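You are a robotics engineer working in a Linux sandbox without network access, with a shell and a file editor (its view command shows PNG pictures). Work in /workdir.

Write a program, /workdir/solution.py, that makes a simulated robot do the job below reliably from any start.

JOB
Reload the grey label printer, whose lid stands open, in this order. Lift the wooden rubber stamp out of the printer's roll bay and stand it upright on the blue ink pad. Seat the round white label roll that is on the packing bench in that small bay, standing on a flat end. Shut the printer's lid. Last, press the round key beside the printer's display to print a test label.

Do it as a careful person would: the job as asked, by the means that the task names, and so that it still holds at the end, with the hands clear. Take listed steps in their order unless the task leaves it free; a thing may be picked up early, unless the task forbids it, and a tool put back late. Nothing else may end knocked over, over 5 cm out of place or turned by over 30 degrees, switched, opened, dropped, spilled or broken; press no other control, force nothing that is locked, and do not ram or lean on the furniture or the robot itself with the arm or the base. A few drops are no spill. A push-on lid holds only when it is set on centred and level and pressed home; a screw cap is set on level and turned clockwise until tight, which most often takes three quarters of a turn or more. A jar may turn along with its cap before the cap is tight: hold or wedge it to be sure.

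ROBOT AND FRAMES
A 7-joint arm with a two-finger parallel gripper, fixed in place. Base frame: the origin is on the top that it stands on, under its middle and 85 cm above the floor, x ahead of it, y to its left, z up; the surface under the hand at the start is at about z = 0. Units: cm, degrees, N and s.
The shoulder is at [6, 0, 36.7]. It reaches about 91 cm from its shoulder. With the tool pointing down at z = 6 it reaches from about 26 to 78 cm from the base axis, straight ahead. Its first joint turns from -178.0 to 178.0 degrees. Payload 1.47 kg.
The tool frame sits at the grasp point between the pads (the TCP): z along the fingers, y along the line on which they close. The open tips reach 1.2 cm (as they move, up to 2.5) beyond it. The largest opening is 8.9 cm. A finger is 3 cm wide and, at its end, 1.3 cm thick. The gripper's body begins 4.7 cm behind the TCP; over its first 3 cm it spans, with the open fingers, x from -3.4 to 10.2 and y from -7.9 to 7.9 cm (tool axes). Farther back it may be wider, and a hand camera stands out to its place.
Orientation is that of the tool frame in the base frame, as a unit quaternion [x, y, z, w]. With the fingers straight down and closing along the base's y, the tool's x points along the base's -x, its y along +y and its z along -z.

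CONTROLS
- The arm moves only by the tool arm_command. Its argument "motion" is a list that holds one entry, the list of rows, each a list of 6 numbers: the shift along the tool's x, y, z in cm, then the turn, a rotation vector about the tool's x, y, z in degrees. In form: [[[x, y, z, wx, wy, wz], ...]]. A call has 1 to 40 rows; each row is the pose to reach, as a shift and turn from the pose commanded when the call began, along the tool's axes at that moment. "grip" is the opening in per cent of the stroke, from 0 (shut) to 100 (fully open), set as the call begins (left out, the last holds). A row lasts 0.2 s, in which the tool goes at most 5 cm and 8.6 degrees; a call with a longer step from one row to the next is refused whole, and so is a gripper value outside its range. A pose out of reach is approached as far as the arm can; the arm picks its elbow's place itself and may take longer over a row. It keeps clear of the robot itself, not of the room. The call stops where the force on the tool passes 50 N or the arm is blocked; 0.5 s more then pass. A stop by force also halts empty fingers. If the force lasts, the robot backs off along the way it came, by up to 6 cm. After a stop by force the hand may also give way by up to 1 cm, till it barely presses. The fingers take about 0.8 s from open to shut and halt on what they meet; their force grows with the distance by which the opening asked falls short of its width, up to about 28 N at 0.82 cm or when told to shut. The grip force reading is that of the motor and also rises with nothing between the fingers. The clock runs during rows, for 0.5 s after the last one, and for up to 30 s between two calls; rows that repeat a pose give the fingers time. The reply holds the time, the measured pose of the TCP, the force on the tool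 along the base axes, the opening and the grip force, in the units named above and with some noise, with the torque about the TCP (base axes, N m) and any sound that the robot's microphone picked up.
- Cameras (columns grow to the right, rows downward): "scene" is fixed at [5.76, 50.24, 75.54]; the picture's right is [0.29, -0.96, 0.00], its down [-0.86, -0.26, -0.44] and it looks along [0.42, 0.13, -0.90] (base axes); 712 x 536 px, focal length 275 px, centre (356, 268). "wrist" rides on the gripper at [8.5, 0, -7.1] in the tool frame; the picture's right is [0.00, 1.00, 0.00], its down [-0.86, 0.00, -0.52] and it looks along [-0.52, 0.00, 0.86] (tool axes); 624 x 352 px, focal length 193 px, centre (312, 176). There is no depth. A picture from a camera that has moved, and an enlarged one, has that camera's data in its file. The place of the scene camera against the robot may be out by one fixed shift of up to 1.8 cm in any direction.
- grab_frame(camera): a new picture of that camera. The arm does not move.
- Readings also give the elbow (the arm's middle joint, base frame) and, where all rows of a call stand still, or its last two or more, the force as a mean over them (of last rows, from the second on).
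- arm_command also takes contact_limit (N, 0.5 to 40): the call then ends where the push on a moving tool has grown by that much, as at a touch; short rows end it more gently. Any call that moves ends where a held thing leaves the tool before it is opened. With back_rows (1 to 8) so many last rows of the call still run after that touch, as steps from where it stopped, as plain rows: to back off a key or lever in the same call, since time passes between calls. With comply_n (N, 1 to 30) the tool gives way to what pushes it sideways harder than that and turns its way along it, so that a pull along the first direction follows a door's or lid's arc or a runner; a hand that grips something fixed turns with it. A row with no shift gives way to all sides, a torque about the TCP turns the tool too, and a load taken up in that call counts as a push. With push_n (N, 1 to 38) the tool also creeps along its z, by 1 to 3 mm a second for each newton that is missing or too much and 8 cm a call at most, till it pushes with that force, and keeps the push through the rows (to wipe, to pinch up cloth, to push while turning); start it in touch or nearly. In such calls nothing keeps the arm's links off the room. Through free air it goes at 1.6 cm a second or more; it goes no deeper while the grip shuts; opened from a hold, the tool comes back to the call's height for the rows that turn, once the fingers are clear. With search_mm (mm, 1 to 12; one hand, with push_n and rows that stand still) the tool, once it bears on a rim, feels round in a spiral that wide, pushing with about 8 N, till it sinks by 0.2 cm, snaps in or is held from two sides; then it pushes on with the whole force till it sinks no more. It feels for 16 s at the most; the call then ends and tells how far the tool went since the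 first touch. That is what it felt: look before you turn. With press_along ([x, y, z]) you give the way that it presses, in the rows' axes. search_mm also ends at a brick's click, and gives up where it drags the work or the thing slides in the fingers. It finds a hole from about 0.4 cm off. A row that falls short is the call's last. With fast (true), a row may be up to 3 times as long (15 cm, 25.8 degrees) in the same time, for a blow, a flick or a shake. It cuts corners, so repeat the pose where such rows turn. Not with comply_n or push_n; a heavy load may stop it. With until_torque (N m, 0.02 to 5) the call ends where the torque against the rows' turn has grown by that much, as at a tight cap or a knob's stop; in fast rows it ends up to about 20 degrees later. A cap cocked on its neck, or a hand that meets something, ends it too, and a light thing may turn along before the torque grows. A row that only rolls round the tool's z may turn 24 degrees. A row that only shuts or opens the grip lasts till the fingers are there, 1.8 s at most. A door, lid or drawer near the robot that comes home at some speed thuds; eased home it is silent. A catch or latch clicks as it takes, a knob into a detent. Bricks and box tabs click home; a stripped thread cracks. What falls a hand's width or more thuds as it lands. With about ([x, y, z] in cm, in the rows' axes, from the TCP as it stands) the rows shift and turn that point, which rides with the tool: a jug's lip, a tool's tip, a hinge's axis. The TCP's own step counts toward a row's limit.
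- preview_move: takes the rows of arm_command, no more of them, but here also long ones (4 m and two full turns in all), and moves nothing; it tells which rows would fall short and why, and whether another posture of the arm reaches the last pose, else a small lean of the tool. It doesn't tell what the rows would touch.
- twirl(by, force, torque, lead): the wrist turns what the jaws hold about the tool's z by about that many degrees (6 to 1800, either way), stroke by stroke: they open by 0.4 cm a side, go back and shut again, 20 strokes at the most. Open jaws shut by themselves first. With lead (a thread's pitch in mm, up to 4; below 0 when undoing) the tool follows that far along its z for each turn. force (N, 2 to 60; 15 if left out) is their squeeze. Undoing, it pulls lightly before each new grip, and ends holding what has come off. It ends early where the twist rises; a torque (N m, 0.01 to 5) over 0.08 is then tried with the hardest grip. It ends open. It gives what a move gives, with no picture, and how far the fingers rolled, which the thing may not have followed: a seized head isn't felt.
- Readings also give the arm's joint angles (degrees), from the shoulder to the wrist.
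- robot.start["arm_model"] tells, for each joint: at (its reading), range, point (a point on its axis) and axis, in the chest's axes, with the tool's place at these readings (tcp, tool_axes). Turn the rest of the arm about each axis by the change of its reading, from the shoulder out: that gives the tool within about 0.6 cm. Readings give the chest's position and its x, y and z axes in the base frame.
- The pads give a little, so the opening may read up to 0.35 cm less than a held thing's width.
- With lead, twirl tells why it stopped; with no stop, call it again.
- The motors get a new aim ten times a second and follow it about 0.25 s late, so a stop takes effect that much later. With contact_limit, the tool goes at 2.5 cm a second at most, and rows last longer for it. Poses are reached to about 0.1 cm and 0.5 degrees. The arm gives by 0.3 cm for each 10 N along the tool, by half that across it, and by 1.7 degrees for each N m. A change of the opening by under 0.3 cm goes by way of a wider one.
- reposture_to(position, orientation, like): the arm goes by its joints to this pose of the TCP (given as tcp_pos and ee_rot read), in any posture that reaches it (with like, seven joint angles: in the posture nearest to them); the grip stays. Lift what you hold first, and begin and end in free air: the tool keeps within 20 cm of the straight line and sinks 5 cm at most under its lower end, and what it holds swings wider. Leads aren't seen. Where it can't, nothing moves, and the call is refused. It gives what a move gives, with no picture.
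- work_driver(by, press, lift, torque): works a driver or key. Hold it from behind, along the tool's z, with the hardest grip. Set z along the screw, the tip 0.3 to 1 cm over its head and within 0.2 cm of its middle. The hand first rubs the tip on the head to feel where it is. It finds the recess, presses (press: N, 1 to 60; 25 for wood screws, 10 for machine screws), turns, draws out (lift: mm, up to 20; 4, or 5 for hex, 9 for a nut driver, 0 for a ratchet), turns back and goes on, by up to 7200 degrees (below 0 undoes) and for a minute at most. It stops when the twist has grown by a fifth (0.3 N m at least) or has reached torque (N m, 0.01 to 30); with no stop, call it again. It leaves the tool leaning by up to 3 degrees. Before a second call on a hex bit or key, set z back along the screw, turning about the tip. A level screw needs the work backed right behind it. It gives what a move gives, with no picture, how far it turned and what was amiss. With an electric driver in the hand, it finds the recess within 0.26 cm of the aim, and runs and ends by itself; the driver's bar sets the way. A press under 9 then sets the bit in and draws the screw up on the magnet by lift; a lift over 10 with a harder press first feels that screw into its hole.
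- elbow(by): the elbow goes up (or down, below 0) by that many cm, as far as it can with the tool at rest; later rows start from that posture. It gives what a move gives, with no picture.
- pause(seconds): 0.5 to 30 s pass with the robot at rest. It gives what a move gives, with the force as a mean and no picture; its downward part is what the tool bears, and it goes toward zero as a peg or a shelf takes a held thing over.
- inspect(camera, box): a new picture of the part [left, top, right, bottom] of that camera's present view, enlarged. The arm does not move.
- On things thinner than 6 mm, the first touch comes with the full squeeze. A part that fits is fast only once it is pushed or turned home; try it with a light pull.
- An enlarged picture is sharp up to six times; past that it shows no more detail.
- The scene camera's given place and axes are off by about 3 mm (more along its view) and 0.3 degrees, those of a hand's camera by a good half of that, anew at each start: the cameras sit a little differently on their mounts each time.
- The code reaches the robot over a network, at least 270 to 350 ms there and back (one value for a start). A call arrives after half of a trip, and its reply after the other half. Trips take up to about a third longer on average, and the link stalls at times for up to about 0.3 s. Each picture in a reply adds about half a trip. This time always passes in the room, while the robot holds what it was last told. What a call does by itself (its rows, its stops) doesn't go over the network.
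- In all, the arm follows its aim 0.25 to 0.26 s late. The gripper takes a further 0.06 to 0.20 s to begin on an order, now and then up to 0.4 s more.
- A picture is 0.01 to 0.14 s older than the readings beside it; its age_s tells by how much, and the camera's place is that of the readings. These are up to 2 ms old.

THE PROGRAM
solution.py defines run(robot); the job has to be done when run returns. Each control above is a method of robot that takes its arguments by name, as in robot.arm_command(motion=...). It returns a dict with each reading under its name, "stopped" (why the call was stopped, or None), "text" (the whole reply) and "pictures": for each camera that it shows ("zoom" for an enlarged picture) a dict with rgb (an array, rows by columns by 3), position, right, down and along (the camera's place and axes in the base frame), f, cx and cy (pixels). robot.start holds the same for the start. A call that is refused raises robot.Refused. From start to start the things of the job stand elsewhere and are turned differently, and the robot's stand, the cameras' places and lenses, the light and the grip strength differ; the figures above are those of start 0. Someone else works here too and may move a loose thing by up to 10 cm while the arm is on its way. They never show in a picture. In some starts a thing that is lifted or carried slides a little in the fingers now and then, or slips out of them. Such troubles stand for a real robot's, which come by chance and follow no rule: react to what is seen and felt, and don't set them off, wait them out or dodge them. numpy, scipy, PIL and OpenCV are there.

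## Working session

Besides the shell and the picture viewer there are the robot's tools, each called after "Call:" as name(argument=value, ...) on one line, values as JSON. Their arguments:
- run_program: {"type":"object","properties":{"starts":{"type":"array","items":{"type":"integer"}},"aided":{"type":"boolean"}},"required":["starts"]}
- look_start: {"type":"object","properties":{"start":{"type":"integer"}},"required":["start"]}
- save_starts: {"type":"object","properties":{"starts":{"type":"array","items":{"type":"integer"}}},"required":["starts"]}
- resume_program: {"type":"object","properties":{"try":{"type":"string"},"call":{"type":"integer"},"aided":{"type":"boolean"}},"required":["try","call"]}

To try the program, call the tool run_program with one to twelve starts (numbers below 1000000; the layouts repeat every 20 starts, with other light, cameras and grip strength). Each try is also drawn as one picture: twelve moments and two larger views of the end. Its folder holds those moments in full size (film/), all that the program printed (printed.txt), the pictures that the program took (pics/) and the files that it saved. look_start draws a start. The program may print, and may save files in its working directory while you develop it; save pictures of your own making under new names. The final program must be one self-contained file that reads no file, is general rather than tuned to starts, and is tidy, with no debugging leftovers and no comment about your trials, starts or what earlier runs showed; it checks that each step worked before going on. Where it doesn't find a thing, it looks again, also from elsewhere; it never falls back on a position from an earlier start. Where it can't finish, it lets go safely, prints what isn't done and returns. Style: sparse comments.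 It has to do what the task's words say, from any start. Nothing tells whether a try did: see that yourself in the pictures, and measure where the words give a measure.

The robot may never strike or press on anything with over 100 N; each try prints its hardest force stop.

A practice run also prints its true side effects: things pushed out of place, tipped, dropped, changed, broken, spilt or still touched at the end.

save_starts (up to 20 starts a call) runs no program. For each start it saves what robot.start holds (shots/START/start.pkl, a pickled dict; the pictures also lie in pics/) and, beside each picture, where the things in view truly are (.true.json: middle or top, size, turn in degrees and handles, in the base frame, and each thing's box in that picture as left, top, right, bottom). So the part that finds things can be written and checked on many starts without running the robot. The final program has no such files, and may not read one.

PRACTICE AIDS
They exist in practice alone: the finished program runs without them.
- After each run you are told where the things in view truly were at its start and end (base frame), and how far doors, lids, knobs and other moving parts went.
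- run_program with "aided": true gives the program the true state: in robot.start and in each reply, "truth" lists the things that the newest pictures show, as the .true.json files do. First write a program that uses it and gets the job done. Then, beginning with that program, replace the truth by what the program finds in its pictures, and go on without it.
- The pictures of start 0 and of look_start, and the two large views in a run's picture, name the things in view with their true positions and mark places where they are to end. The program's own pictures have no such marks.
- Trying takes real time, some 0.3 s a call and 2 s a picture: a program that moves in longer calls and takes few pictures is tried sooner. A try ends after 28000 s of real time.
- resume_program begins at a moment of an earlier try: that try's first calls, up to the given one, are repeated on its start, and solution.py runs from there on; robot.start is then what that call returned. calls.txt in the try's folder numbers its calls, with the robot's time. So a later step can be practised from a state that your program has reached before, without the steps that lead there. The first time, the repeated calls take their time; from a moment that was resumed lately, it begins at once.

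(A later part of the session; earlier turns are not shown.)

Call:
run_program(starts=[210,211,212,213,214,215,216,217,218,219])

```text
start 210: the program ran to its end; ended at 233 s after 132 calls; force stops 0; side effects: none; picture: runs/018_start210/film.png
truly, at the start (base frame, cm): rubber stamp middle [45.0, 45.8, 5.1], turned 0.0 degrees; ink pad top [86.8, 11.1, 1.4], turned 99.0 degrees; label roll middle [54.1, 9.3, 3.2], turned 53.0 degrees; printer roll bay top [45.0, 45.8, 1.2], turned 0.0 degrees; printer lid middle [45.0, 54.9, 16.1], turned to 110.0 degrees (shut 0.0, open 110.0); print key middle [49.5, 34.5, 10.0], slid to -0.0 (shut 0.0, open 0.2); roller outfeed button middle [20.0, 42.0, 10.8], slid to -0.0 (shut 0.0, open 0.4); label printer middle [45.0, 39.5, 5.0], turned 0.0 degrees; sponge middle [29.0, 19.0, 1.6]; speed dial middle [18.0, 49.2, 11.4], turned to 60.0 degrees (shut 0.0, open 120.0)
truly, at the end (base frame, cm): rubber stamp middle [87.3, 11.4, 5.3], turned -81.0 degrees; ink pad top [86.8, 11.1, 1.4], turned 99.0 degrees; printer lid middle [45.0, 46.2, 10.8], turned to -0.0 degrees (shut 0.0, open 110.0); print key middle [49.5, 34.5, 10.0], slid to -0.0 (shut 0.0, open 0.2); label printer middle [45.0, 39.5, 5.0], turned 0.0 degrees; sponge middle [29.0, 19.0, 1.6]; roller outfeed button middle [20.0, 42.0, 10.8], slid to -0.0 (shut 0.0, open 0.4); scale power key middle [73.5, 35.0, 5.2], slid to -0.0 (shut 0.0, open 0.2); label printer cord middle [32.8, 51.7, 0.9]; roller return button middle [14.0, 42.0, 10.8], slid to -0.0 (shut 0.0, open 0.4); marker pen middle [15.0, 31.0, 0.9], turned 6.0 degrees; check scale middle [70.0, 46.3, 3.5], turned 0.0 degrees; label printer plug middle [25.4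, 55.0, 5.0], turned 90.0 degrees; tare key middle [77.5, 35.0, 5.2], slid to -0.0 (shut 0.0, open 0.2); batch card middle [13.0, 19.5, 0.0], turned -3.0 degrees
truly, parts that move: printer lid turns from 0 (shut) to 110 (open) degrees: 110 at the start, -0 to 110 on the way, -0 at the end; print key slides from 0 (shut) to 2 (open) mm: -0 at the start, -0 to 1.2 on the way, -0 at the end; roller outfeed button slides from 0 (shut) to 4 (open) mm: -0 at the start, -0 to -0 on the way, -0 at the end; speed dial turns from 0 (shut) to 120 (open) degrees: 60 at the start, 60 to 60 on the way, 60 at the end; scale power key slides from 0 (shut) to 2 (open) mm: -0 at the start, -0 to -0 on the way, -0 at the end; tare key slides from 0 (shut) to 2 (open) mm: -0 at the start, -0 to -0 on the way, -0 at the end; spray bottle trigger turns from 0 (shut) to 20 (open) degrees: -0 at the start, -0 to -0 on the way, -0 at the end; front box flap turns from 0 (shut) to 90 (open) degrees: 90 at the start, 90 to 90 on the way, 90 at the end
Done.

start 211: the program ran to its end; ended at 215 s after 121 calls; force stops 0; side effects: none; picture: runs/018_start211/film.png
truly, at the start (base frame, cm): rubber stamp middle [50.0, 45.8, 5.1], turned 0.0 degrees; ink pad top [63.0, 19.5, 1.4], turned 155.0 degrees; label roll middle [63.0, -4.4, 3.2], turned -85.0 degrees; printer roll bay top [50.0, 45.8, 1.2], turned 0.0 degrees; printer lid middle [50.0, 54.9, 16.1], turned to 110.0 degrees (shut 0.0, open 110.0); print key middle [54.5, 34.5, 10.0], slid to -0.0 (shut 0.0, open 0.2); end barrier switch middle [12.0, 49.2, 11.4], turned to 0.0 degrees (shut 0.0, open 70.0); speed dial middle [23.0, 49.2, 11.4], turned to 60.0 degrees (shut 0.0, open 120.0); reset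 button middle [11.5, 42.0, 10.8], slid to -0.0 (shut 0.0, open 0.4); roller return button middle [19.0, 42.0, 10.8], slid to -0.0 (shut 0.0, open 0.4); stop button middle [6.0, 42.0, 10.8], slid to -0.0 (shut 0.0, open 0.4); direction switch middle [2.0, 49.2, 11.4], turned to 0.0 degrees (shut 0.0, open 70.0); roller outfeed button middle [25.0, 42.0, 10.8], slid to -0.0 (shut 0.0, open 0.4); start button middle [0.5, 42.0, 10.8], slid to -0.0 (shut 0.0, open 0.4); emergency stop button middle [-7.0, 43.0, 13.0], slid to 0.0 (shut 0.0, open 1.2); main switch middle [-7.0, 56.5, 11.3], turned to 90.0 degrees (shut 0.0, open 90.0)
truly, at the end (base frame, cm): rubber stamp middle [62.8, 18.8, 5.3], turned -23.0 degrees; ink pad top [63.0, 19.5, 1.4], turned 156.0 degrees; printer lid middle [50.0, 46.2, 10.8], turned to -0.0 degrees (shut 0.0, open 110.0); print key middle [54.5, 34.5, 10.0], slid to -0.0 (shut 0.0, open 0.2); label printer middle [50.0, 39.5, 5.0], turned 0.0 degrees; ink pad middle [61.5, 16.2, 0.8], turned 156.0 degrees; sponge middle [34.0, 19.0, 1.6]; roller outfeed button middle [25.0, 42.0, 10.8], slid to -0.0 (shut 0.0, open 0.4); scale power key middle [78.5, 35.0, 5.2], slid to -0.0 (shut 0.0, open 0.2); label printer cord middle [37.8, 51.7, 0.9]; roller return button middle [19.0, 42.0, 10.8], slid to -0.0 (shut 0.0, open 0.4); speed dial middle [23.0, 49.2, 11.4], turned to 60.0 degrees (shut 0.0, open 120.0); check scale middle [75.0, 46.3, 3.5], turned 0.0 degrees; marker pen middle [20.0, 31.0, 0.9], turned 6.0 degrees; tare key middle [82.5, 35.0, 5.2], slid to -0.0 (shut 0.0, open 0.2); label printer plug middle [30.4, 55.0, 5.0], turned 90.0 degrees
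truly, parts that move: printer lid turns from 0 (shut) to 110 (open) degrees: 110 at the start, -0 to 110 on the way, -0 at the end; print key slides from 0 (shut) to 2 (open) mm: -0 at the start, -0 to 1.2 on the way, -0 at the end; end barrier switch turns from 0 (shut) to 70 (open) degrees: 0 at the start, 0 to 0 on the way, 0 at the end; speed dial turns from 0 (shut) to 120 (open) degrees: 60 at the start, 60 to 60 on the way, 60 at the end; reset button slides from 0 (shut) to 4 (open) mm: -0 at the start, -0 to -0 on the way, -0 at the end; roller return button slides from 0 (shut) to 4 (open) mm: -0 at the start, -0 to -0 on the way, -0 at the end; stop button slides from 0 (shut) to 4 (open) mm: -0 at the start, -0 to -0 on the way, -0 at the end; direction switch turns from 0 (shut) to 70 (open) degrees: 0 at the start, 0 to 0 on the way, 0 at the end
Done.

start 212: the program ran to its end; ended at 303 s after 163 calls; force stops 0; side effects: none; picture: runs/018_start212/film.png
truly, at the start (base frame, cm): rubber stamp middle [34.2, 35.0, 0.1], turned 90.0 degrees; ink pad top [63.2, 54.7, -3.6], turned -92.0 degrees; label roll middle [74.0, 18.5, -1.8], turned 89.0 degrees; printer roll bay top [34.2, 35.0, -3.8], turned 90.0 degrees; printer lid middle [25.1, 35.0, 11.1], turned to 110.0 degrees (shut 0.0, open 110.0); print key middle [45.5, 39.5, 5.0], slid to -0.0 (shut 0.0, open 0.2); label printer plug middle [25.0, 15.4, 0.0], turned -180.0 degrees; speed dial middle [30.8, 8.0, 6.4], turned to 60.0 degrees (shut 0.0, open 120.0); label printer cord middle [28.3, 22.8, -4.1]; nut pouch middle [-1.6, 62.0, 3.1], turned 88.0 degrees; label printer middle [40.5, 35.0, 0.0], turned 90.0 degrees
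truly, at the end (base frame, cm): rubber stamp middle [63.0, 54.8, 0.3], turned 85.0 degrees; ink pad top [63.2, 54.7, -3.6], turned -92.0 degrees; label roll middle [35.4, 34.9, -0.6], turned -35.0 degrees; printer lid middle [33.8, 35.0, 5.8], turned to -0.0 degrees (shut 0.0, open 110.0); print key middle [45.5, 39.5, 5.0], slid to -0.0 (shut 0.0, open 0.2); label printer middle [40.5, 35.0, 0.0], turned 90.0 degrees; sponge middle [61.0, 19.0, -3.4]; roller outfeed button middle [38.0, 10.0, 5.8], slid to -0.0 (shut 0.0, open 0.4); ink pad middle [66.8, 54.5, -4.2], turned -92.0 degrees; roller return button middle [38.0, 4.0, 5.8], slid to -0.0 (shut 0.0, open 0.4); label printer cord middle [28.3, 22.8, -4.1]; speed dial middle [30.8, 8.0, 6.4], turned to 60.0 degrees (shut 0.0, open 120.0); scale power key middle [45.0, 63.5, 0.2], slid to -0.0 (shut 0.0, open 0.2); marker pen middle [49.0, 5.0, -4.1], turned 96.0 degrees; label printer plug middle [25.0, 15.4, 0.0], turned -180.0 degrees; check scale middle [33.7, 60.0, -1.5], turned 90.0 degrees
truly, parts that move: printer lid turns from 0 (shut) to 110 (open) degrees: 110 at the start, -0 to 110 on the way, -0 at the end; print key slides from 0 (shut) to 2 (open) mm: -0 at the start, -0 to 1.2 on the way, -0 at the end; speed dial turns from 0 (shut) to 120 (open) degrees: 60 at the start, 60 to 60 on the way, 60 at the end; roller outfeed button slides from 0 (shut) to 4 (open) mm: -0 at the start, -0 to -0 on the way, -0 at the end; roller return button slides from 0 (shut) to 4 (open) mm: -0 at the start, -0 to -0 on the way, -0 at the end; scale power key slides from 0 (shut) to 2 (open) mm: -0 at the start, -0 to -0 on the way, -0 at the end; tare key slides from 0 (shut) to 2 (open) mm: -0 at the start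, -0 to -0 on the way, -0 at the end; reset button slides from 0 (shut) to 4 (open) mm: -0 at the start, -0 to -0 on the way, -0 at the end
Trying again: the move was stopped: stopped in row 9: the held thing left the tool; the commanded pose is now the measured one
Done.

start 213: the program ran to its end; ended at 227 s after 131 calls; force stops 0; side effects: none; picture: runs/018_start213/film.png
truly, at the start (base frame, cm): rubber stamp middle [6.5, 64.2, 5.1], turned 45.0 degrees; ink pad top [53.5, 48.2, 1.4], turned -69.0 degrees; label roll middle [43.6, 26.4, 3.2], turned -159.0 degrees; printer roll bay top [6.5, 64.2, 1.2], turned 45.0 degrees; printer lid middle [0.1, 70.6, 16.1], turned to 110.0 degrees (shut 0.0, open 110.0); print key middle [17.7, 59.4, 10.0], slid to -0.0 (shut 0.0, open 0.2); sponge middle [14.1, 33.9, 1.6]; roller outfeed button middle [-8.5, 43.8, 10.8], slid to -0.0 (shut 0.0, open 0.4); label printer middle [11.0, 59.8, 5.0], turned 45.0 degrees; roller return button middle [-12.7, 39.6, 10.8], slid to -0.0 (shut 0.0, open 0.4); speed dial middle [-15.0, 47.5, 11.4], turned to 60.0 degrees (shut 0.0, open 120.0); marker pen middle [-4.2, 32.5, 0.9], turned 51.0 degrees
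truly, at the end (base frame, cm): rubber stamp middle [53.6, 48.2, 5.3], turned 110.0 degrees; ink pad top [53.5, 48.2, 1.4], turned -69.0 degrees; label roll middle [6.5, 64.2, 4.4], turned 158.0 degrees; printer lid middle [6.2, 64.5, 10.8], turned to -0.0 degrees (shut 0.0, open 110.0); print key middle [17.7, 59.4, 10.0], slid to -0.0 (shut 0.0, open 0.2); label printer middle [11.0, 59.8, 5.0], turned 45.0 degrees; sponge middle [14.1, 33.9, 1.6]; roller outfeed button middle [-8.5, 43.8, 10.8], slid to -0.0 (shut 0.0, open 0.4); roller return button middle [-12.7, 39.6, 10.8], slid to -0.0 (shut 0.0, open 0.4); label printer cord middle [-6.3, 59.8, 0.9]; speed dial middle [-15.0, 47.5, 11.4], turned to 60.0 degrees (shut 0.0, open 120.0); scale power key middle [34.3, 76.7, 5.2], slid to -0.0 (shut 0.0, open 0.2); marker pen middle [-4.2, 32.5, 0.9], turned 51.0 degrees; label printer plug middle [-13.9, 56.8, 5.0], turned 135.0 degrees; check scale middle [23.9, 82.2, 3.5], turned 45.0 degrees; tare key middle [37.1, 79.5, 5.2], slid to -0.0 (shut 0.0, open 0.2)
truly, parts that move: printer lid turns from 0 (shut) to 110 (open) degrees: 110 at the start, -0 to 110 on the way, -0 at the end; print key slides from 0 (shut) to 2 (open) mm: -0 at the start, -0 to 1.1 on the way, -0 at the end; roller outfeed button slides from 0 (shut) to 4 (open) mm: -0 at the start, -0 to -0 on the way, -0 at the end; roller return button slides from 0 (shut) to 4 (open) mm: -0 at the start, -0 to -0 on the way, -0 at the end; speed dial turns from 0 (shut) to 120 (open) degrees: 60 at the start, 60 to 60 on the way, 60 at the end; scale power key slides from 0 (shut) to 2 (open) mm: -0 at the start, -0 to -0 on the way, -0 at the end; tare key slides from 0 (shut) to 2 (open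) mm: -0 at the start, -0 to -0 on the way, -0 at the end; spray bottle trigger turns from 0 (shut) to 20 (open) degrees: -0 at the start, -0 to -0 on the way, -0 at the end
Done.

start 214: the program ran to its end; ended at 211 s after 122 calls; force stops 0; side effects: none; picture: runs/018_start214/film.png
truly, at the start (base frame, cm): rubber stamp middle [50.0, 45.8, 5.1], turned 0.0 degrees; ink pad top [79.2, 9.7, 1.4], turned 1.0 degrees; label roll middle [48.6, 13.9, 3.2], turned 121.0 degrees; printer roll bay top [50.0, 45.8, 1.2], turned 0.0 degrees; printer lid middle [50.0, 54.9, 16.1], turned to 110.0 degrees (shut 0.0, open 110.0); print key middle [54.5, 34.5, 10.0], slid to -0.0 (shut 0.0, open 0.2); label printer middle [50.0, 39.5, 5.0], turned 0.0 degrees; roller outfeed button middle [25.0, 42.0, 10.8], slid to -0.0 (shut 0.0, open 0.4); sponge middle [34.0, 19.0, 1.6]; label printer cord middle [37.8, 51.7, 0.9]; label printer plug middle [30.4, 55.0, 5.0], turned 90.0 degrees
truly, at the end (base frame, cm): rubber stamp middle [79.3, 9.8, 5.3], turned -1.0 degrees; ink pad top [79.2, 9.7, 1.4], turned 1.0 degrees; printer lid middle [50.0, 46.2, 10.8], turned to -0.0 degrees (shut 0.0, open 110.0); print key middle [54.5, 34.5, 10.0], slid to -0.0 (shut 0.0, open 0.2); label printer middle [50.0, 39.5, 5.0], turned 0.0 degrees; sponge middle [34.0, 19.0, 1.6]; roller outfeed button middle [25.0, 42.0, 10.8], slid to -0.0 (shut 0.0, open 0.4); scale power key middle [78.5, 35.0, 5.2], slid to -0.0 (shut 0.0, open 0.2); label printer cord middle [37.8, 51.7, 0.9]; check scale middle [75.0, 46.3, 3.5], turned 0.0 degrees; marker pen middle [20.0, 31.0, 0.9], turned 6.0 degrees; tare key middle [82.5, 35.0, 5.2], slid to -0.0 (shut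 0.0, open 0.2); label printer plug middle [30.4, 55.0, 5.0], turned 90.0 degrees; ink pad middle [79.1, 13.3, 0.8], turned 1.0 degrees; batch card middle [18.0, 19.5, 0.0], turned -3.0 degrees
truly, parts that move: printer lid turns from 0 (shut) to 110 (open) degrees: 110 at the start, -0 to 110 on the way, -0 at the end; print key slides from 0 (shut) to 2 (open) mm: -0 at the start, -0 to 1.1 on the way, -0 at the end; roller outfeed button slides from 0 (shut) to 4 (open) mm: -0 at the start, -0 to -0 on the way, -0 at the end; scale power key slides from 0 (shut) to 2 (open) mm: -0 at the start, -0 to -0 on the way, -0 at the end; tare key slides from 0 (shut) to 2 (open) mm: -0 at the start, -0 to -0 on the way, -0 at the end; spray bottle trigger turns from 0 (shut) to 20 (open) degrees: -0 at the start, -0 to -0 on the way, -0 at the end; left box flap turns from 0 (shut) to 90 (open) degrees: 90 at the start, 90 to 90 on the way, 90 at the end; front box flap turns from 0 (shut) to 90 (open) degrees: 90 at the start, 90 to 90 on the way, 90 at the end
Done.

start 215: the program ran to its end; ended at 242 s after 129 calls; force stops 0; side effects: none; picture: runs/018_start215/film.png
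truly, at the start (base frame, cm): rubber stamp middle [39.2, 30.0, 0.1], turned 90.0 degrees; ink pad top [79.2, 37.4, -3.6], turned -24.0 degrees; label roll middle [77.2, 21.2, -1.8], turned -25.0 degrees; printer roll bay top [39.2, 30.0, -3.8], turned 90.0 degrees; printer lid middle [30.1, 30.0, 11.1], turned to 110.0 degrees (shut 0.0, open 110.0); print key middle [50.5, 34.5, 5.0], slid to -0.0 (shut 0.0, open 0.2); roller outfeed button middle [43.0, 5.0, 5.8], slid to -0.0 (shut 0.0, open 0.4); speed dial middle [35.8, 3.0, 6.4], turned to 60.0 degrees (shut 0.0, open 120.0); label printer middle [45.5, 30.0, 0.0], turned 90.0 degrees; roller return button middle [43.0, -1.0, 5.8], slid to -0.0 (shut 0.0, open 0.4); label printer plug middle [30.0, 10.4, 0.0], turned -180.0 degrees; label printer cord middle [33.3, 17.8, -4.1]; end barrier switch middle [35.8, -8.0, 6.4], turned to 0.0 degrees (shut 0.0, open 70.0); reset button middle [43.0, -8.5, 5.8], slid to -0.0 (shut 0.0, open 0.4)
truly, at the end (base frame, cm): rubber stamp middle [78.1, 37.2, 0.3], turned -25.0 degrees; ink pad top [79.2, 37.4, -3.6], turned -24.0 degrees; printer lid middle [38.8, 30.0, 5.8], turned to -0.0 degrees (shut 0.0, open 110.0); print key middle [50.5, 34.5, 5.0], slid to -0.0 (shut 0.0, open 0.2); label printer middle [45.5, 30.0, 0.0], turned 90.0 degrees; label printer cord middle [33.3, 17.8, -4.1]; roller outfeed button middle [43.0, 5.0, 5.8], slid to -0.0 (shut 0.0, open 0.4); check scale middle [38.7, 55.0, -1.5], turned 90.0 degrees; scale power key middle [50.0, 58.5, 0.2], slid to -0.0 (shut 0.0, open 0.2); label printer plug middle [30.0, 10.4, 0.0], turned -180.0 degrees; speed dial middle [35.8, 3.0, 6.4], turned to 60.0 degrees (shut 0.0, open 120.0);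 sponge middle [66.0, 14.0, -3.4]; tare key middle [50.0, 62.5, 0.2], slid to -0.0 (shut 0.0, open 0.2); roller return button middle [43.0, -1.0, 5.8], slid to -0.0 (shut 0.0, open 0.4); marker pen middle [54.0, 0.0, -4.1], turned 96.0 degrees; ink pad middle [80.7, 40.7, -4.2], turned -24.0 degrees
truly, parts that move: printer lid turns from 0 (shut) to 110 (open) degrees: 110 at the start, -0 to 110 on the way, -0 at the end; print key slides from 0 (shut) to 2 (open) mm: -0 at the start, -0 to 1.1 on the way, -0 at the end; roller outfeed button slides from 0 (shut) to 4 (open) mm: -0 at the start, -0 to -0 on the way, -0 at the end; speed dial turns from 0 (shut) to 120 (open) degrees: 60 at the start, 60 to 60 on the way, 60 at the end; roller return button slides from 0 (shut) to 4 (open) mm: -0 at the start, -0 to -0 on the way, -0 at the end; end barrier switch turns from 0 (shut) to 70 (open) degrees: 0 at the start, 0 to 0 on the way, 0 at the end; reset button slides from 0 (shut) to 4 (open) mm: -0 at the start, -0 to -0 on the way, -0 at the end; scale power key slides from 0 (shut) to 2 (open) mm: -0 at the start, -0 to -0 on the way, -0 at the end
Done.

start 216: the program ran to its end; ended at 214 s after 118 calls; force stops 0; side effects: none; picture: runs/018_start216/film.png
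truly, at the start (base frame, cm): rubber stamp middle [45.0, 45.8, 5.1], turned 0.0 degrees; ink pad top [80.1, 6.5, 1.4], turned 9.0 degrees; label roll middle [60.2, 13.9, 3.2], turned -39.0 degrees; printer roll bay top [45.0, 45.8, 1.2], turned 0.0 degrees; printer lid middle [45.0, 54.9, 16.1], turned to 110.0 degrees (shut 0.0, open 110.0); print key middle [49.5, 34.5, 10.0], slid to -0.0 (shut 0.0, open 0.2); end barrier switch middle [7.0, 49.2, 11.4], turned to 0.0 degrees (shut 0.0, open 70.0); reset button middle [6.5, 42.0, 10.8], slid to -0.0 (shut 0.0, open 0.4); roller return button middle [14.0, 42.0, 10.8], slid to -0.0 (shut 0.0, open 0.4); stop button middle [1.0, 42.0, 10.8], slid to -0.0 (shut 0.0, open 0.4); speed dial middle [18.0, 49.2, 11.4], turned to 60.0 degrees (shut 0.0, open 120.0); direction switch middle [-3.0, 49.2, 11.4], turned to 0.0 degrees (shut 0.0, open 70.0); start button middle [-4.5, 42.0, 10.8], slid to -0.0 (shut 0.0, open 0.4); roller outfeed button middle [20.0, 42.0, 10.8], slid to -0.0 (shut 0.0, open 0.4); main switch middle [-12.0, 56.5, 11.3], turned to 90.0 degrees (shut 0.0, open 90.0); label printer plug middle [25.4, 55.0, 5.0], turned 90.0 degrees
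truly, at the end (base frame, cm): rubber stamp middle [80.3, 6.6, 5.3], turned -172.0 degrees; ink pad top [80.1, 6.5, 1.4], turned 9.0 degrees; printer lid middle [45.0, 46.2, 10.8], turned to -0.0 degrees (shut 0.0, open 110.0); print key middle [49.5, 34.5, 10.0], slid to -0.0 (shut 0.0, open 0.2); label printer middle [45.0, 39.5, 5.0], turned 0.0 degrees; sponge middle [29.0, 19.0, 1.6]; roller outfeed button middle [20.0, 42.0, 10.8], slid to -0.0 (shut 0.0, open 0.4); scale power key middle [73.5, 35.0, 5.2], slid to -0.0 (shut 0.0, open 0.2); label printer cord middle [32.8, 51.7, 0.9]; roller return button middle [14.0, 42.0, 10.8], slid to -0.0 (shut 0.0, open 0.4); speed dial middle [18.0, 49.2, 11.4], turned to 60.0 degrees (shut 0.0, open 120.0); check scale middle [70.0, 46.3, 3.5], turned 0.0 degrees; tare key middle [77.5, 35.0, 5.2], slid to -0.0 (shut 0.0, open 0.2); marker pen middle [15.0, 31.0, 0.9], turned 6.0 degrees; label printer plug middle [25.4, 55.0, 5.0], turned 90.0 degrees; batch card middle [13.0, 19.5, 0.0], turned -3.0 degrees
truly, parts that move: printer lid turns from 0 (shut) to 110 (open) degrees: 110 at the start, -0 to 110 on the way, -0 at the end; print key slides from 0 (shut) to 2 (open) mm: -0 at the start, -0 to 1.2 on the way, -0 at the end; end barrier switch turns from 0 (shut) to 70 (open) degrees: 0 at the start, 0 to 0 on the way, 0 at the end; reset button slides from 0 (shut) to 4 (open) mm: -0 at the start, -0 to -0 on the way, -0 at the end; roller return button slides from 0 (shut) to 4 (open) mm: -0 at the start, -0 to -0 on the way, -0 at the end; stop button slides from 0 (shut) to 4 (open) mm: -0 at the start, -0 to -0 on the way, -0 at the end; speed dial turns from 0 (shut) to 120 (open) degrees: 60 at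 the start, 60 to 60 on the way, 60 at the end; direction switch turns from 0 (shut) to 70 (open) degrees: 0 at the start, 0 to 0 on the way, 0 at the end
Done.

start 217: the program ran to its end; ended at 228 s after 126 calls; force stops 0; side effects: none; picture: runs/018_start217/film.png
truly, at the start (base frame, cm): rubber stamp middle [10.1, 60.7, 5.1], turned 45.0 degrees; ink pad top [55.2, 58.5, 1.4], turned -124.0 degrees; label roll middle [44.3, 42.5, 3.2], turned 146.0 degrees; printer lid middle [3.6, 67.1, 16.1], turned to 110.0 degrees (shut 0.0, open 110.0); print key middle [21.2, 55.9, 10.0], slid to -0.0 (shut 0.0, open 0.2); sponge middle [17.7, 30.4, 1.6]; label printer middle [14.5, 56.2, 5.0], turned 45.0 degrees
truly, at the end (base frame, cm): rubber stamp middle [55.5, 58.6, 5.3], turned -121.0 degrees; ink pad top [55.2, 58.5, 1.4], turned -124.0 degrees; printer lid middle [9.8, 60.9, 10.8], turned to -0.0 degrees (shut 0.0, open 110.0); print key middle [21.2, 55.9, 10.0], slid to -0.0 (shut 0.0, open 0.2); label printer middle [14.5, 56.2, 5.0], turned 45.0 degrees; sponge middle [17.7, 30.4, 1.6]; roller outfeed button middle [-4.9, 40.3, 10.8], slid to -0.0 (shut 0.0, open 0.4); scale power key middle [37.8, 73.2, 5.2], slid to -0.0 (shut 0.0, open 0.2); label printer cord middle [-2.8, 56.2, 0.9]; roller return button middle [-9.2, 36.1, 10.8], slid to -0.0 (shut 0.0, open 0.4); speed dial middle [-11.4, 44.0, 11.4], turned to 60.0 degrees (shut 0.0, open 120.0); marker pen middle [-0.7, 29.0, 0.9], turned 51.0 degrees; check scale middle [27.4, 78.7, 3.5], turned 45.0 degrees; label printer plug middle [-10.3, 53.3, 5.0], turned 135.0 degrees; tare key middle [40.7, 76.0, 5.2], slid to -0.0 (shut 0.0, open 0.2); batch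 card middle [6.0, 19.4, 0.0], turned 42.0 degrees
truly, parts that move: printer lid turns from 0 (shut) to 110 (open) degrees: 110 at the start, -0 to 110 on the way, -0 at the end; print key slides from 0 (shut) to 2 (open) mm: -0 at the start, -0 to 1.1 on the way, -0 at the end; roller outfeed button slides from 0 (shut) to 4 (open) mm: -0 at the start, -0 to -0 on the way, -0 at the end; speed dial turns from 0 (shut) to 120 (open) degrees: 60 at the start, 60 to 60 on the way, 60 at the end; roller return button slides from 0 (shut) to 4 (open) mm: -0 at the start, -0 to -0 on the way, -0 at the end; scale power key slides from 0 (shut) to 2 (open) mm: -0 at the start, -0 to -0 on the way, -0 at the end; tare key slides from 0 (shut) to 2 (open) mm: -0 at the start, -0 to -0 on the way, -0 at the end; end barrier switch turns from 0 (shut) to 70 (open) degrees: 0 at the start, 0 to 0 on the way, 0 at the end
Done.

start 218: the program ran to its end; ended at 231 s after 124 calls; force stops 0; side effects: none; picture: runs/018_start218/film.png
truly, at the start (base frame, cm): rubber stamp middle [64.2, 0.6, 5.1], turned -45.0 degrees; ink pad top [66.8, -56.3, 1.4], turned 28.0 degrees; label roll middle [36.8, -43.1, 3.2], turned 19.0 degrees; printer roll bay top [64.2, 0.6, 1.2], turned -45.0 degrees; printer lid middle [70.6, 7.0, 16.1], turned to 110.0 degrees (shut 0.0, open 110.0); print key middle [59.4, -10.6, 10.0], slid to -0.0 (shut 0.0, open 0.2); roller outfeed button middle [43.8, 15.6, 10.8], slid to -0.0 (shut 0.0, open 0.4); speed dial middle [47.5, 22.1, 11.4], turned to 60.0 degrees (shut 0.0, open 120.0); roller return button middle [39.6, 19.8, 10.8], slid to -0.0 (shut 0.0, open 0.4); end barrier switch middle [39.7, 29.9, 11.4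], turned to 0.0 degrees (shut 0.0, open 70.0); reset button middle [34.3, 25.1, 10.8], slid to -0.0 (shut 0.0, open 0.4); stop button middle [30.4, 29.0, 10.8], slid to -0.0 (shut 0.0, open 0.4); direction switch middle [32.7, 36.9, 11.4], turned to 0.0 degrees (shut 0.0, open 70.0); start button middle [26.5, 32.9, 10.8], slid to -0.0 (shut 0.0, open 0.4); label printer plug middle [56.8, 21.0, 5.0], turned 45.0 degrees
truly, at the end (base frame, cm): rubber stamp middle [67.1, -56.5, 5.3], turned -153.0 degrees; ink pad top [66.8, -56.3, 1.4], turned 28.0 degrees; printer lid middle [64.5, 0.9, 10.8], turned to -0.0 degrees (shut 0.0, open 110.0); print key middle [59.4, -10.6, 10.0], slid to -0.0 (shut 0.0, open 0.2); label printer middle [59.8, -3.9, 5.0], turned -45.0 degrees; sponge middle [33.9, -7.1, 1.6]; roller outfeed button middle [43.8, 15.6, 10.8], slid to -0.0 (shut 0.0, open 0.4); scale power key middle [76.7, -27.2, 5.2], slid to -0.0 (shut 0.0, open 0.2); label printer cord middle [59.8, 13.4, 0.9]; roller return button middle [39.6, 19.8, 10.8], slid to -0.0 (shut 0.0, open 0.4); speed dial middle [47.5, 22.1, 11.4], turned to 60.0 degrees (shut 0.0, open 120.0); check scale middle [82.2, -16.8, 3.5], turned -45.0 degrees; tare key middle [79.6, -30.0, 5.2], slid to -0.0 (shut 0.0, open 0.2); marker pen middle [32.5, 11.3, 0.9], turned -39.0 degrees; batch card middle [23.0, 4.6, 0.0], turned -48.0 degrees; reset button middle [34.3, 25.1, 10.8], slid to -0.0 (shut 0.0, open 0.4)
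truly, parts that move: printer lid turns from 0 (shut) to 110 (open) degrees: 110 at the start, -0 to 110 on the way, -0 at the end; print key slides from 0 (shut) to 2 (open) mm: -0 at the start, -0 to 1.3 on the way, -0 at the end; roller outfeed button slides from 0 (shut) to 4 (open) mm: -0 at the start, -0 to -0 on the way, -0 at the end; speed dial turns from 0 (shut) to 120 (open) degrees: 60 at the start, 60 to 60 on the way, 60 at the end; roller return button slides from 0 (shut) to 4 (open) mm: -0 at the start, -0 to -0 on the way, -0 at the end; end barrier switch turns from 0 (shut) to 70 (open) degrees: 0 at the start, 0 to 0 on the way, 0 at the end; reset button slides from 0 (shut) to 4 (open) mm: -0 at the start, -0 to -0 on the way, -0 at the end; stop button slides from 0 (shut) to 4 (open) mm: -0 at the start, -0 to -0 on the way, -0 at the end
Done.

start 219: the program ran to its end; ended at 288 s after 158 calls; force stops 0; side effects: none; picture: runs/018_start219/film.png
truly, at the start (base frame, cm): rubber stamp middle [6.5, 64.2, 5.1], turned 45.0 degrees; ink pad top [56.8, 65.1, 1.4], turned -106.0 degrees; label roll middle [46.2, 40.9, 3.2], turned -71.0 degrees; printer lid middle [0.1, 70.6, 16.1], turned to 110.0 degrees (shut 0.0, open 110.0); print key middle [17.7, 59.4, 10.0], slid to -0.0 (shut 0.0, open 0.2); sponge middle [14.1, 33.9, 1.6]
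truly, at the end (base frame, cm): rubber stamp middle [57.0, 65.3, 5.3], turned -106.0 degrees; ink pad top [56.8, 65.1, 1.4], turned -106.0 degrees; label roll middle [6.6, 64.3, 4.4], turned 148.0 degrees; printer lid middle [6.2, 64.5, 10.8], turned to -0.0 degrees (shut 0.0, open 110.0); print key middle [17.7, 59.4, 10.0], slid to -0.0 (shut 0.0, open 0.2); label printer middle [11.0, 59.7, 5.0], turned 45.0 degrees; sponge middle [14.1, 33.9, 1.6]; roller outfeed button middle [-8.5, 43.8, 10.8], slid to -0.0 (shut 0.0, open 0.4); roller return button middle [-12.7, 39.6, 10.8], slid to -0.0 (shut 0.0, open 0.4); label printer cord middle [-6.3, 59.8, 0.9]; speed dial middle [-15.0, 47.5, 11.4], turned to 60.0 degrees (shut 0.0, open 120.0); scale power key middle [34.3, 76.7, 5.2], slid to -0.0 (shut 0.0, open 0.2); marker pen middle [-4.2, 32.5, 0.9], turned 51.0 degrees; label printer plug middle [-13.9, 56.8, 5.0], turned 135.0 degrees; check scale middle [23.9, 82.2, 3.5], turned 45.0 degrees; tare key middle [37.1, 79.5, 5.2], slid to -0.0 (shut 0.0, open 0.2)
truly, parts that move: printer lid turns from 0 (shut) to 110 (open) degrees: 110 at the start, -0 to 110 on the way, -0 at the end; print key slides from 0 (shut) to 2 (open) mm: -0 at the start, -0 to 1.2 on the way, -0 at the end; roller outfeed button slides from 0 (shut) to 4 (open) mm: -0 at the start, -0 to -0 on the way, -0 at the end; speed dial turns from 0 (shut) to 120 (open) degrees: 60 at the start, 60 to 60 on the way, 60 at the end; scale power key slides from 0 (shut) to 2 (open) mm: -0 at the start, -0 to -0 on the way, -0 at the end; roller return button slides from 0 (shut) to 4 (open) mm: -0 at the start, -0 to -0 on the way, -0 at the end; tare key slides from 0 (shut) to 2 (open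) mm: -0 at the start, -0 to -0 on the way, -0 at the end; left box flap turns from 0 (shut) to 90 (open) degrees: 90 at the start, 90 to 90 on the way, 90 at the end
Done.
```

```bash
cd /workdir/runs; for r in 018_start212 018_start219; do echo $r; awk '{printf "%s:%s ", $2, substr($4,1,1)}' $r/calls.txt | sed 's/\.[0-9]:/:/g' | cut -c1-1300; echo; done; python - <<'EOF'
from PIL import Image
a=[Image.open(f'/workdir/runs/018_start{n}/film.png').crop((0,0,1280,600)) for n in (212,219)]
m=Image.new('RGB',(1280,1200)); m.paste(a[0],(0,0)); m.paste(a[1],(0,600)); m.save('/workdir/dev/o.png')
EOF
```

```text
018_start212
2:p 6:a 6:g 7:p 9:a 10:g 11:p 14:a 14:g 15:p 20:a 20:g 22:p 26:a 26:g 28:p 33:a 34:g 38:a 39:p 43:a 44:g 46:p 47:a 50:a 50:g 52:a 54:a 54:p 54:p 57:a 60:r 61:p 66:a 71:a 74:a 76:p 78:a 79:a 79:p 81:a 81:g 83:p 86:a 87:g 88:p 91:a 91:g 100:a 101:p 106:a 106:g 109:p 110:a 111:a 112:a 115:a 115:g 117:a 119:a 119:p 125:a 128:a 129:g 130:p 131:a 133:a 134:a 136:a 137:g 139:a 140:a 142:a 142:p 145:a 145:g 146:p 152:a 153:a 153:g 157:p 160:a 161:g 162:p 165:a 165:g 169:a 169:p 173:a 173:g 175:p 176:a 177:a 181:a 182:g 184:a 185:a 186:p 191:a 195:a 195:g 196:p 198:a 199:g 200:p 202:a 203:g 204:p 205:a 206:a 207:a 212:a 214:a 215:g 217:a 218:a 220:a 220:p 223:a 223:g 224:p 228:a 228:g 229:p 233:a 233:g 235:p 240:a 241:a 242:g 247:a 247:p 250:a 250:g 252:p 255:a 259:a 265:a 268:a 269:a 270:a 271:p 272:a 273:g 274:p 276:a 277:a 278:a 282:a 283:a 285:a 285:g 286:p 288:a 290:a 292:a 293:a 297:a 298:a 300:a 300:p 302:a 303:g 

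018_start219
2:p 6:a 6:g 7:p 12:a 12:g 13:p 18:a 18:g 19:p 23:a 23:g 25:p 30:a 33:a 33:g 34:p 37:a 38:g 39:p 44:a 44:g 55:a 55:p 60:a 60:g 63:p 64:a 66:a 68:a 68:g 70:a 72:a 72:p 77:a 77:g 79:p 81:a 82:a 84:a 85:g 86:a 88:a 89:a 89:p 91:a 91:g 94:p 96:a 96:g 101:a 101:p 106:a 111:a 111:g 113:p 114:a 116:a 118:a 118:g 121:a 122:a 122:p 128:a 131:a 132:g 133:p 135:a 136:a 138:a 140:a 140:g 142:a 143:a 145:a 145:p 147:a 147:g 149:p 153:a 153:g 156:p 159:a 159:g 160:p 163:a 163:g 166:a 167:p 171:a 172:g 173:p 174:a 175:a 179:a 179:g 182:a 183:a 183:p 189:a 192:a 192:g 193:p 194:a 199:a 201:a 201:g 202:a 204:a 205:a 206:p 208:a 208:g 209:p 212:a 212:g 213:p 217:a 218:g 219:p 224:a 224:g 229:a 229:p 234:a 234:g 235:p 239:a 242:a 248:a 251:a 253:a 254:a 255:p 257:a 257:g 258:p 260:a 261:a 262:a 266:a 267:a 268:a 269:g 269:p 271:a 271:g 272:p 274:a 276:a 277:a 278:a 282:a 283:a 285:a 285:p 287:a 287:g 
```

View /workdir/dev/o.png

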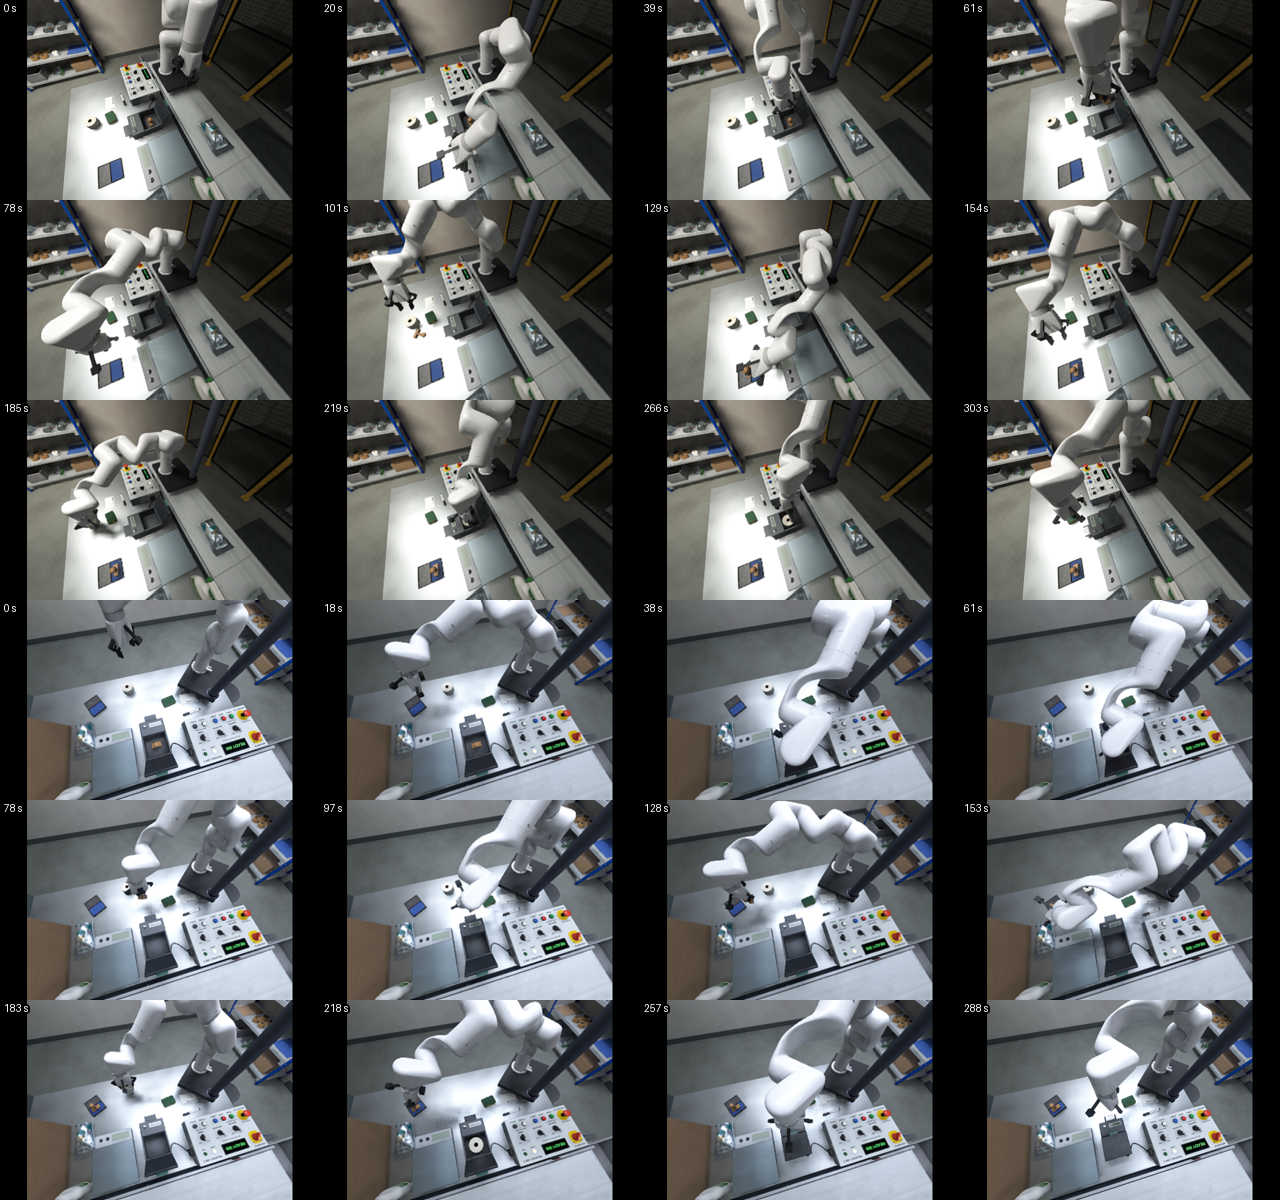

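```bash
cd /workdir && cmp solution.py dev/final_a.py && echo same && wc -l solution.py && python3 -m py_compile solution.py && echo compiles && grep -nE "open\(|pickle|imwrite|imread|truth|\.save\(|np\.load|TODO|debug" solution.py; echo ---; grep -n "#" solution.py | head -60; echo ---; grep -n "print(" solution.py; ls; ls -d */ 
```

```text
same
1692 solution.py
compiles
---
19:# Printer frame: origin on the bench under the bay's middle, y towards the hinge.
27:# The stamp's and the roll's frames stand on the middle of the foot.
323:        # Overexposed wood turns pale yellow.
565:# Where the pads close on a thing and along which line (None: anywhere round its axis), how wide it is
566:# there, how far the tips may reach past that point, how far beside the pads' middle, and at what cost.
649:        # One long side bears a paper strip, which doesn't show as wood.
686:                    # With the paper strip in sight, the spot is the handle alone.
930:        # A tilted tool that rolls far would flip the wrist over, so it straightens on the way.
1027:            # How far the tool would tilt rules out most pairs before any pose is worked out.
1162:    # Looking
1362:    # Moving things
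1610:    # Lid and key
---
1580:                print('Trying again:', trouble)
1684:            print('Done.')
1686:            print(f'Stopped: {reason}. Not done:', '; '.join(step[0] for step in steps))
__pycache__
dev
pics
runs
shots
solution.py
start0
__pycache__/
dev/
pics/
runs/
shots/
start0/
```

```bash
cd /workdir && ls runs | tail -30; for d in $(ls -d runs/017*/* runs/018*/* 2>/dev/null); do if [ -f $d/printed.txt ]; then echo "$d: $(tr '\n' '|' < $d/printed.txt)"; fi; done; find runs -name printed.txt -newer dev/final_a.py | sort | while read f; do echo "$f: $(tr '\n' '|' < $f)"; done
```

```text
015_start130
015_start132
016_start135
016_start141
016_start146
016_start147
016_start149
016_start152
016_start153
016_start158
017_start200
017_start201
017_start202
017_start203
017_start204
017_start205
017_start206
017_start207
017_start208
017_start209
018_start210
018_start211
018_start212
018_start213
018_start214
018_start215
018_start216
018_start217
018_start218
018_start219
runs/017_start200/printed.txt: Trying again: the move was stopped: stopped in row 11: the held thing left the tool; the commanded pose is now the measured one|Done.|
runs/017_start201/printed.txt: Done.|
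runs/017_start202/printed.txt: Done.|
runs/017_start203/printed.txt: Done.|
runs/017_start204/printed.txt: Done.|
runs/017_start205/printed.txt: Done.|
runs/017_start206/printed.txt: Done.|
runs/017_start207/printed.txt: Done.|
runs/017_start208/printed.txt: Done.|
runs/017_start209/printed.txt: Done.|
runs/018_start210/printed.txt: Done.|
runs/018_start211/printed.txt: Done.|
runs/018_start212/printed.txt: Trying again: the move was stopped: stopped in row 9: the held thing left the tool; the commanded pose is now the measured one|Done.|
runs/018_start213/printed.txt: Done.|
runs/018_start214/printed.txt: Done.|
runs/018_start215/printed.txt: Done.|
runs/018_start216/printed.txt: Done.|
runs/018_start217/printed.txt: Done.|
runs/018_start218/printed.txt: Done.|
runs/018_start219/printed.txt: Done.|
```

```bash
cd /workdir && sed -n 1545,1692p solution.py
```

```text
            raise Trouble(f'the {thing.name} has turned in the fingers')
        thing.pose, thing.set_down, self.held = arm.pose @ self.hold, True, None
        arm.grip(opening_for(self.grip.width))
        self.withdraw(10.0)

    def has_lost_load(self):
        return self.held is not None and self.arm.width < 0.4 * self.grip.width

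    def check_hold(self):
        if self.has_lost_load():
            raise Trouble(f'the {self.held.name} has slipped out')

    def withdraw(self, height):
        arm = self.arm
        arm.follow([arm.within_reach(lifted(arm.pose, 3.0), 0.2)], step=1.0)
        arm.follow([arm.within_reach(raised(arm.pose, height - 3.0), 0.3)], step=2.5)

    def recover(self):
        """After a mishap: notes whether the hand has lost its load, and rises clear."""
        self.arm.reading = self.robot.pause(seconds=1.0)
        if self.held is not None:
            self.held.pose = self.arm.pose @ self.hold
            if self.has_lost_load():
                self.held.pose = raised(self.held.pose, self.bench + 6 - self.held.middle()[2])
                self.held = None
        if self.printer is None or self.arm.pose[2, 3] < self.bench + 25:
            self.withdraw(7.0)

    def persist(self, step, times):
        """Repeats a step until it reports success, recovering from each mishap."""
        for _ in range(times):
            try:
                if step():
                    return
            except (Trouble, self.robot.Refused, ValueError) as trouble:
                print('Trying again:', trouble)
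                with contextlib.suppress(Trouble, self.robot.Refused):
                    self.recover()
        raise GiveUp('the step failed too often')

    def bring(self, thing):
        """One round of getting a thing to its goal; tells whether it is there."""
        if self.pad.pose is None:
            self.locate(self.pad)
            self.notice(self.views[-1], (self.roll,))
        if self.held is None:
            self.locate(thing)
            view = self.views[-1]
            if distance(thing.pose, self.printer) < 12:
                self.check_printer(view)
            elif thing is self.stamp and distance(thing.pose, self.pad.pose) < 12:
                if self.track(self.pad, view) is None:
                    self.locate(self.pad)
            if self.is_placed(thing) and thing.set_down:
                return True
            grasp, grip = self.choose_grasp(thing)
            if grasp is None:
                if self.is_placed(thing):
                    return True
                self.dead_ends += 1
                raise (Trouble if self.dead_ends < 3 else GiveUp)(f'no hold on the {thing.name} can be reached')
            self.pick_up(thing, grasp, grip)
        self.put_down(thing)
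        return False

    # Lid and key

    def press(self, point, force, depth):
        """Touches a point on the printer from above; tells how far over it the fingers stopped."""
        arm = self.arm
        pose = self.planner().poke(apply(self.printer, point))
        if pose is None:
            raise Trouble('the fingers cannot reach the printer from above')
        self.go(raised(pose, 5.0))
        arm.follow([raised(pose, 1.5)], step=2.0)
        arm.settle(raised(pose, 1.5))
        touched = arm.feel([raised(pose, -depth)], force, step=0.15)
        height = arm.pose[2, 3] - pose[2, 3]
        self.withdraw(7.0)
        return height if touched else None

    def shut_lid(self):
        arm = self.arm
        arm.grip(0)
        if self.lid:
            self.check_printer(self.look_at(apply(self.printer, (0, -3, 7)), 30))
            stroke = self.planner().lid_stroke(self.printer)
            if stroke is None:
                raise GiveUp('the back of the lid is out of reach')
            self.go(stroke[0], lowest=28.0)
            arm.settle(stroke[0], within=0.3)
            if arm.feel(stroke[1:2], 4):
                self.blocked.append(stroke[1])
                raise Trouble('the fingers did not get behind the lid')
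            arm.feel(stroke[2:], 14)
            self.withdraw(8.0)
        self.lid = LID_OPEN
        view = self.look_at(apply(self.printer, (0, -6, DECK)), 26)
        printer, quality = fit_printer([view], self.printer, 0.5, SHUT_EDGES)
        if not lid_looks_shut(view, printer if quality > 0.45 else self.printer):
            raise Trouble('the lid is still open')
        self.lid = 0.0
        self.check_printer(view)
        height = self.press((0, -4.0, HINGE[2] + LID_BACK), 8.0, 1.0)
        if height is None or abs(height) > 0.7:
            raise Trouble('the lid does not lie flat')
        return True

    def press_key(self):
        self.check_printer(self.look())
        self.press(KEY, 5.0, 1.0)
        views = []
        for _ in range(2):
            views.append(self.look_at(apply(self.printer, (0, -17, 6)), 28, apart=views))
            if tray_shows_label(views[-1], self.printer):
                return True
        raise Trouble('no label came out')

    def let_go(self):
        """Lowers what the hand holds until it rests, and rises clear."""
        arm = self.arm
        if self.held is not None:
            with contextlib.suppress(Trouble, self.robot.Refused):
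                arm.feel([raised(arm.pose, self.bench - arm.pose[2, 3])], 3.0)
            arm.grip(opening_for(self.grip.width))
            self.held = None
            self.withdraw(12.0)

    def run(self):
        steps = [('find the printer', self.find_printer, 2),
                 ('stand the stamp on the ink pad', lambda: self.bring(self.stamp), 14),
                 ('seat the roll in the bay', lambda: self.bring(self.roll), 14),
                 ('see that the stamp still stands on the pad', lambda: self.bring(self.stamp), 8),
                 ('shut the lid', self.shut_lid, 4),
                 ('press the key', self.press_key, 3)]
        try:
            while steps:
                self.persist(*steps[0][1:])
                steps.pop(0)
            print('Done.')
        except Exception as reason:
            print(f'Stopped: {reason}. Not done:', '; '.join(step[0] for step in steps))
            with contextlib.suppress(Trouble, self.robot.Refused):
                self.let_go()


def run(robot):
    Job(robot).run()
```

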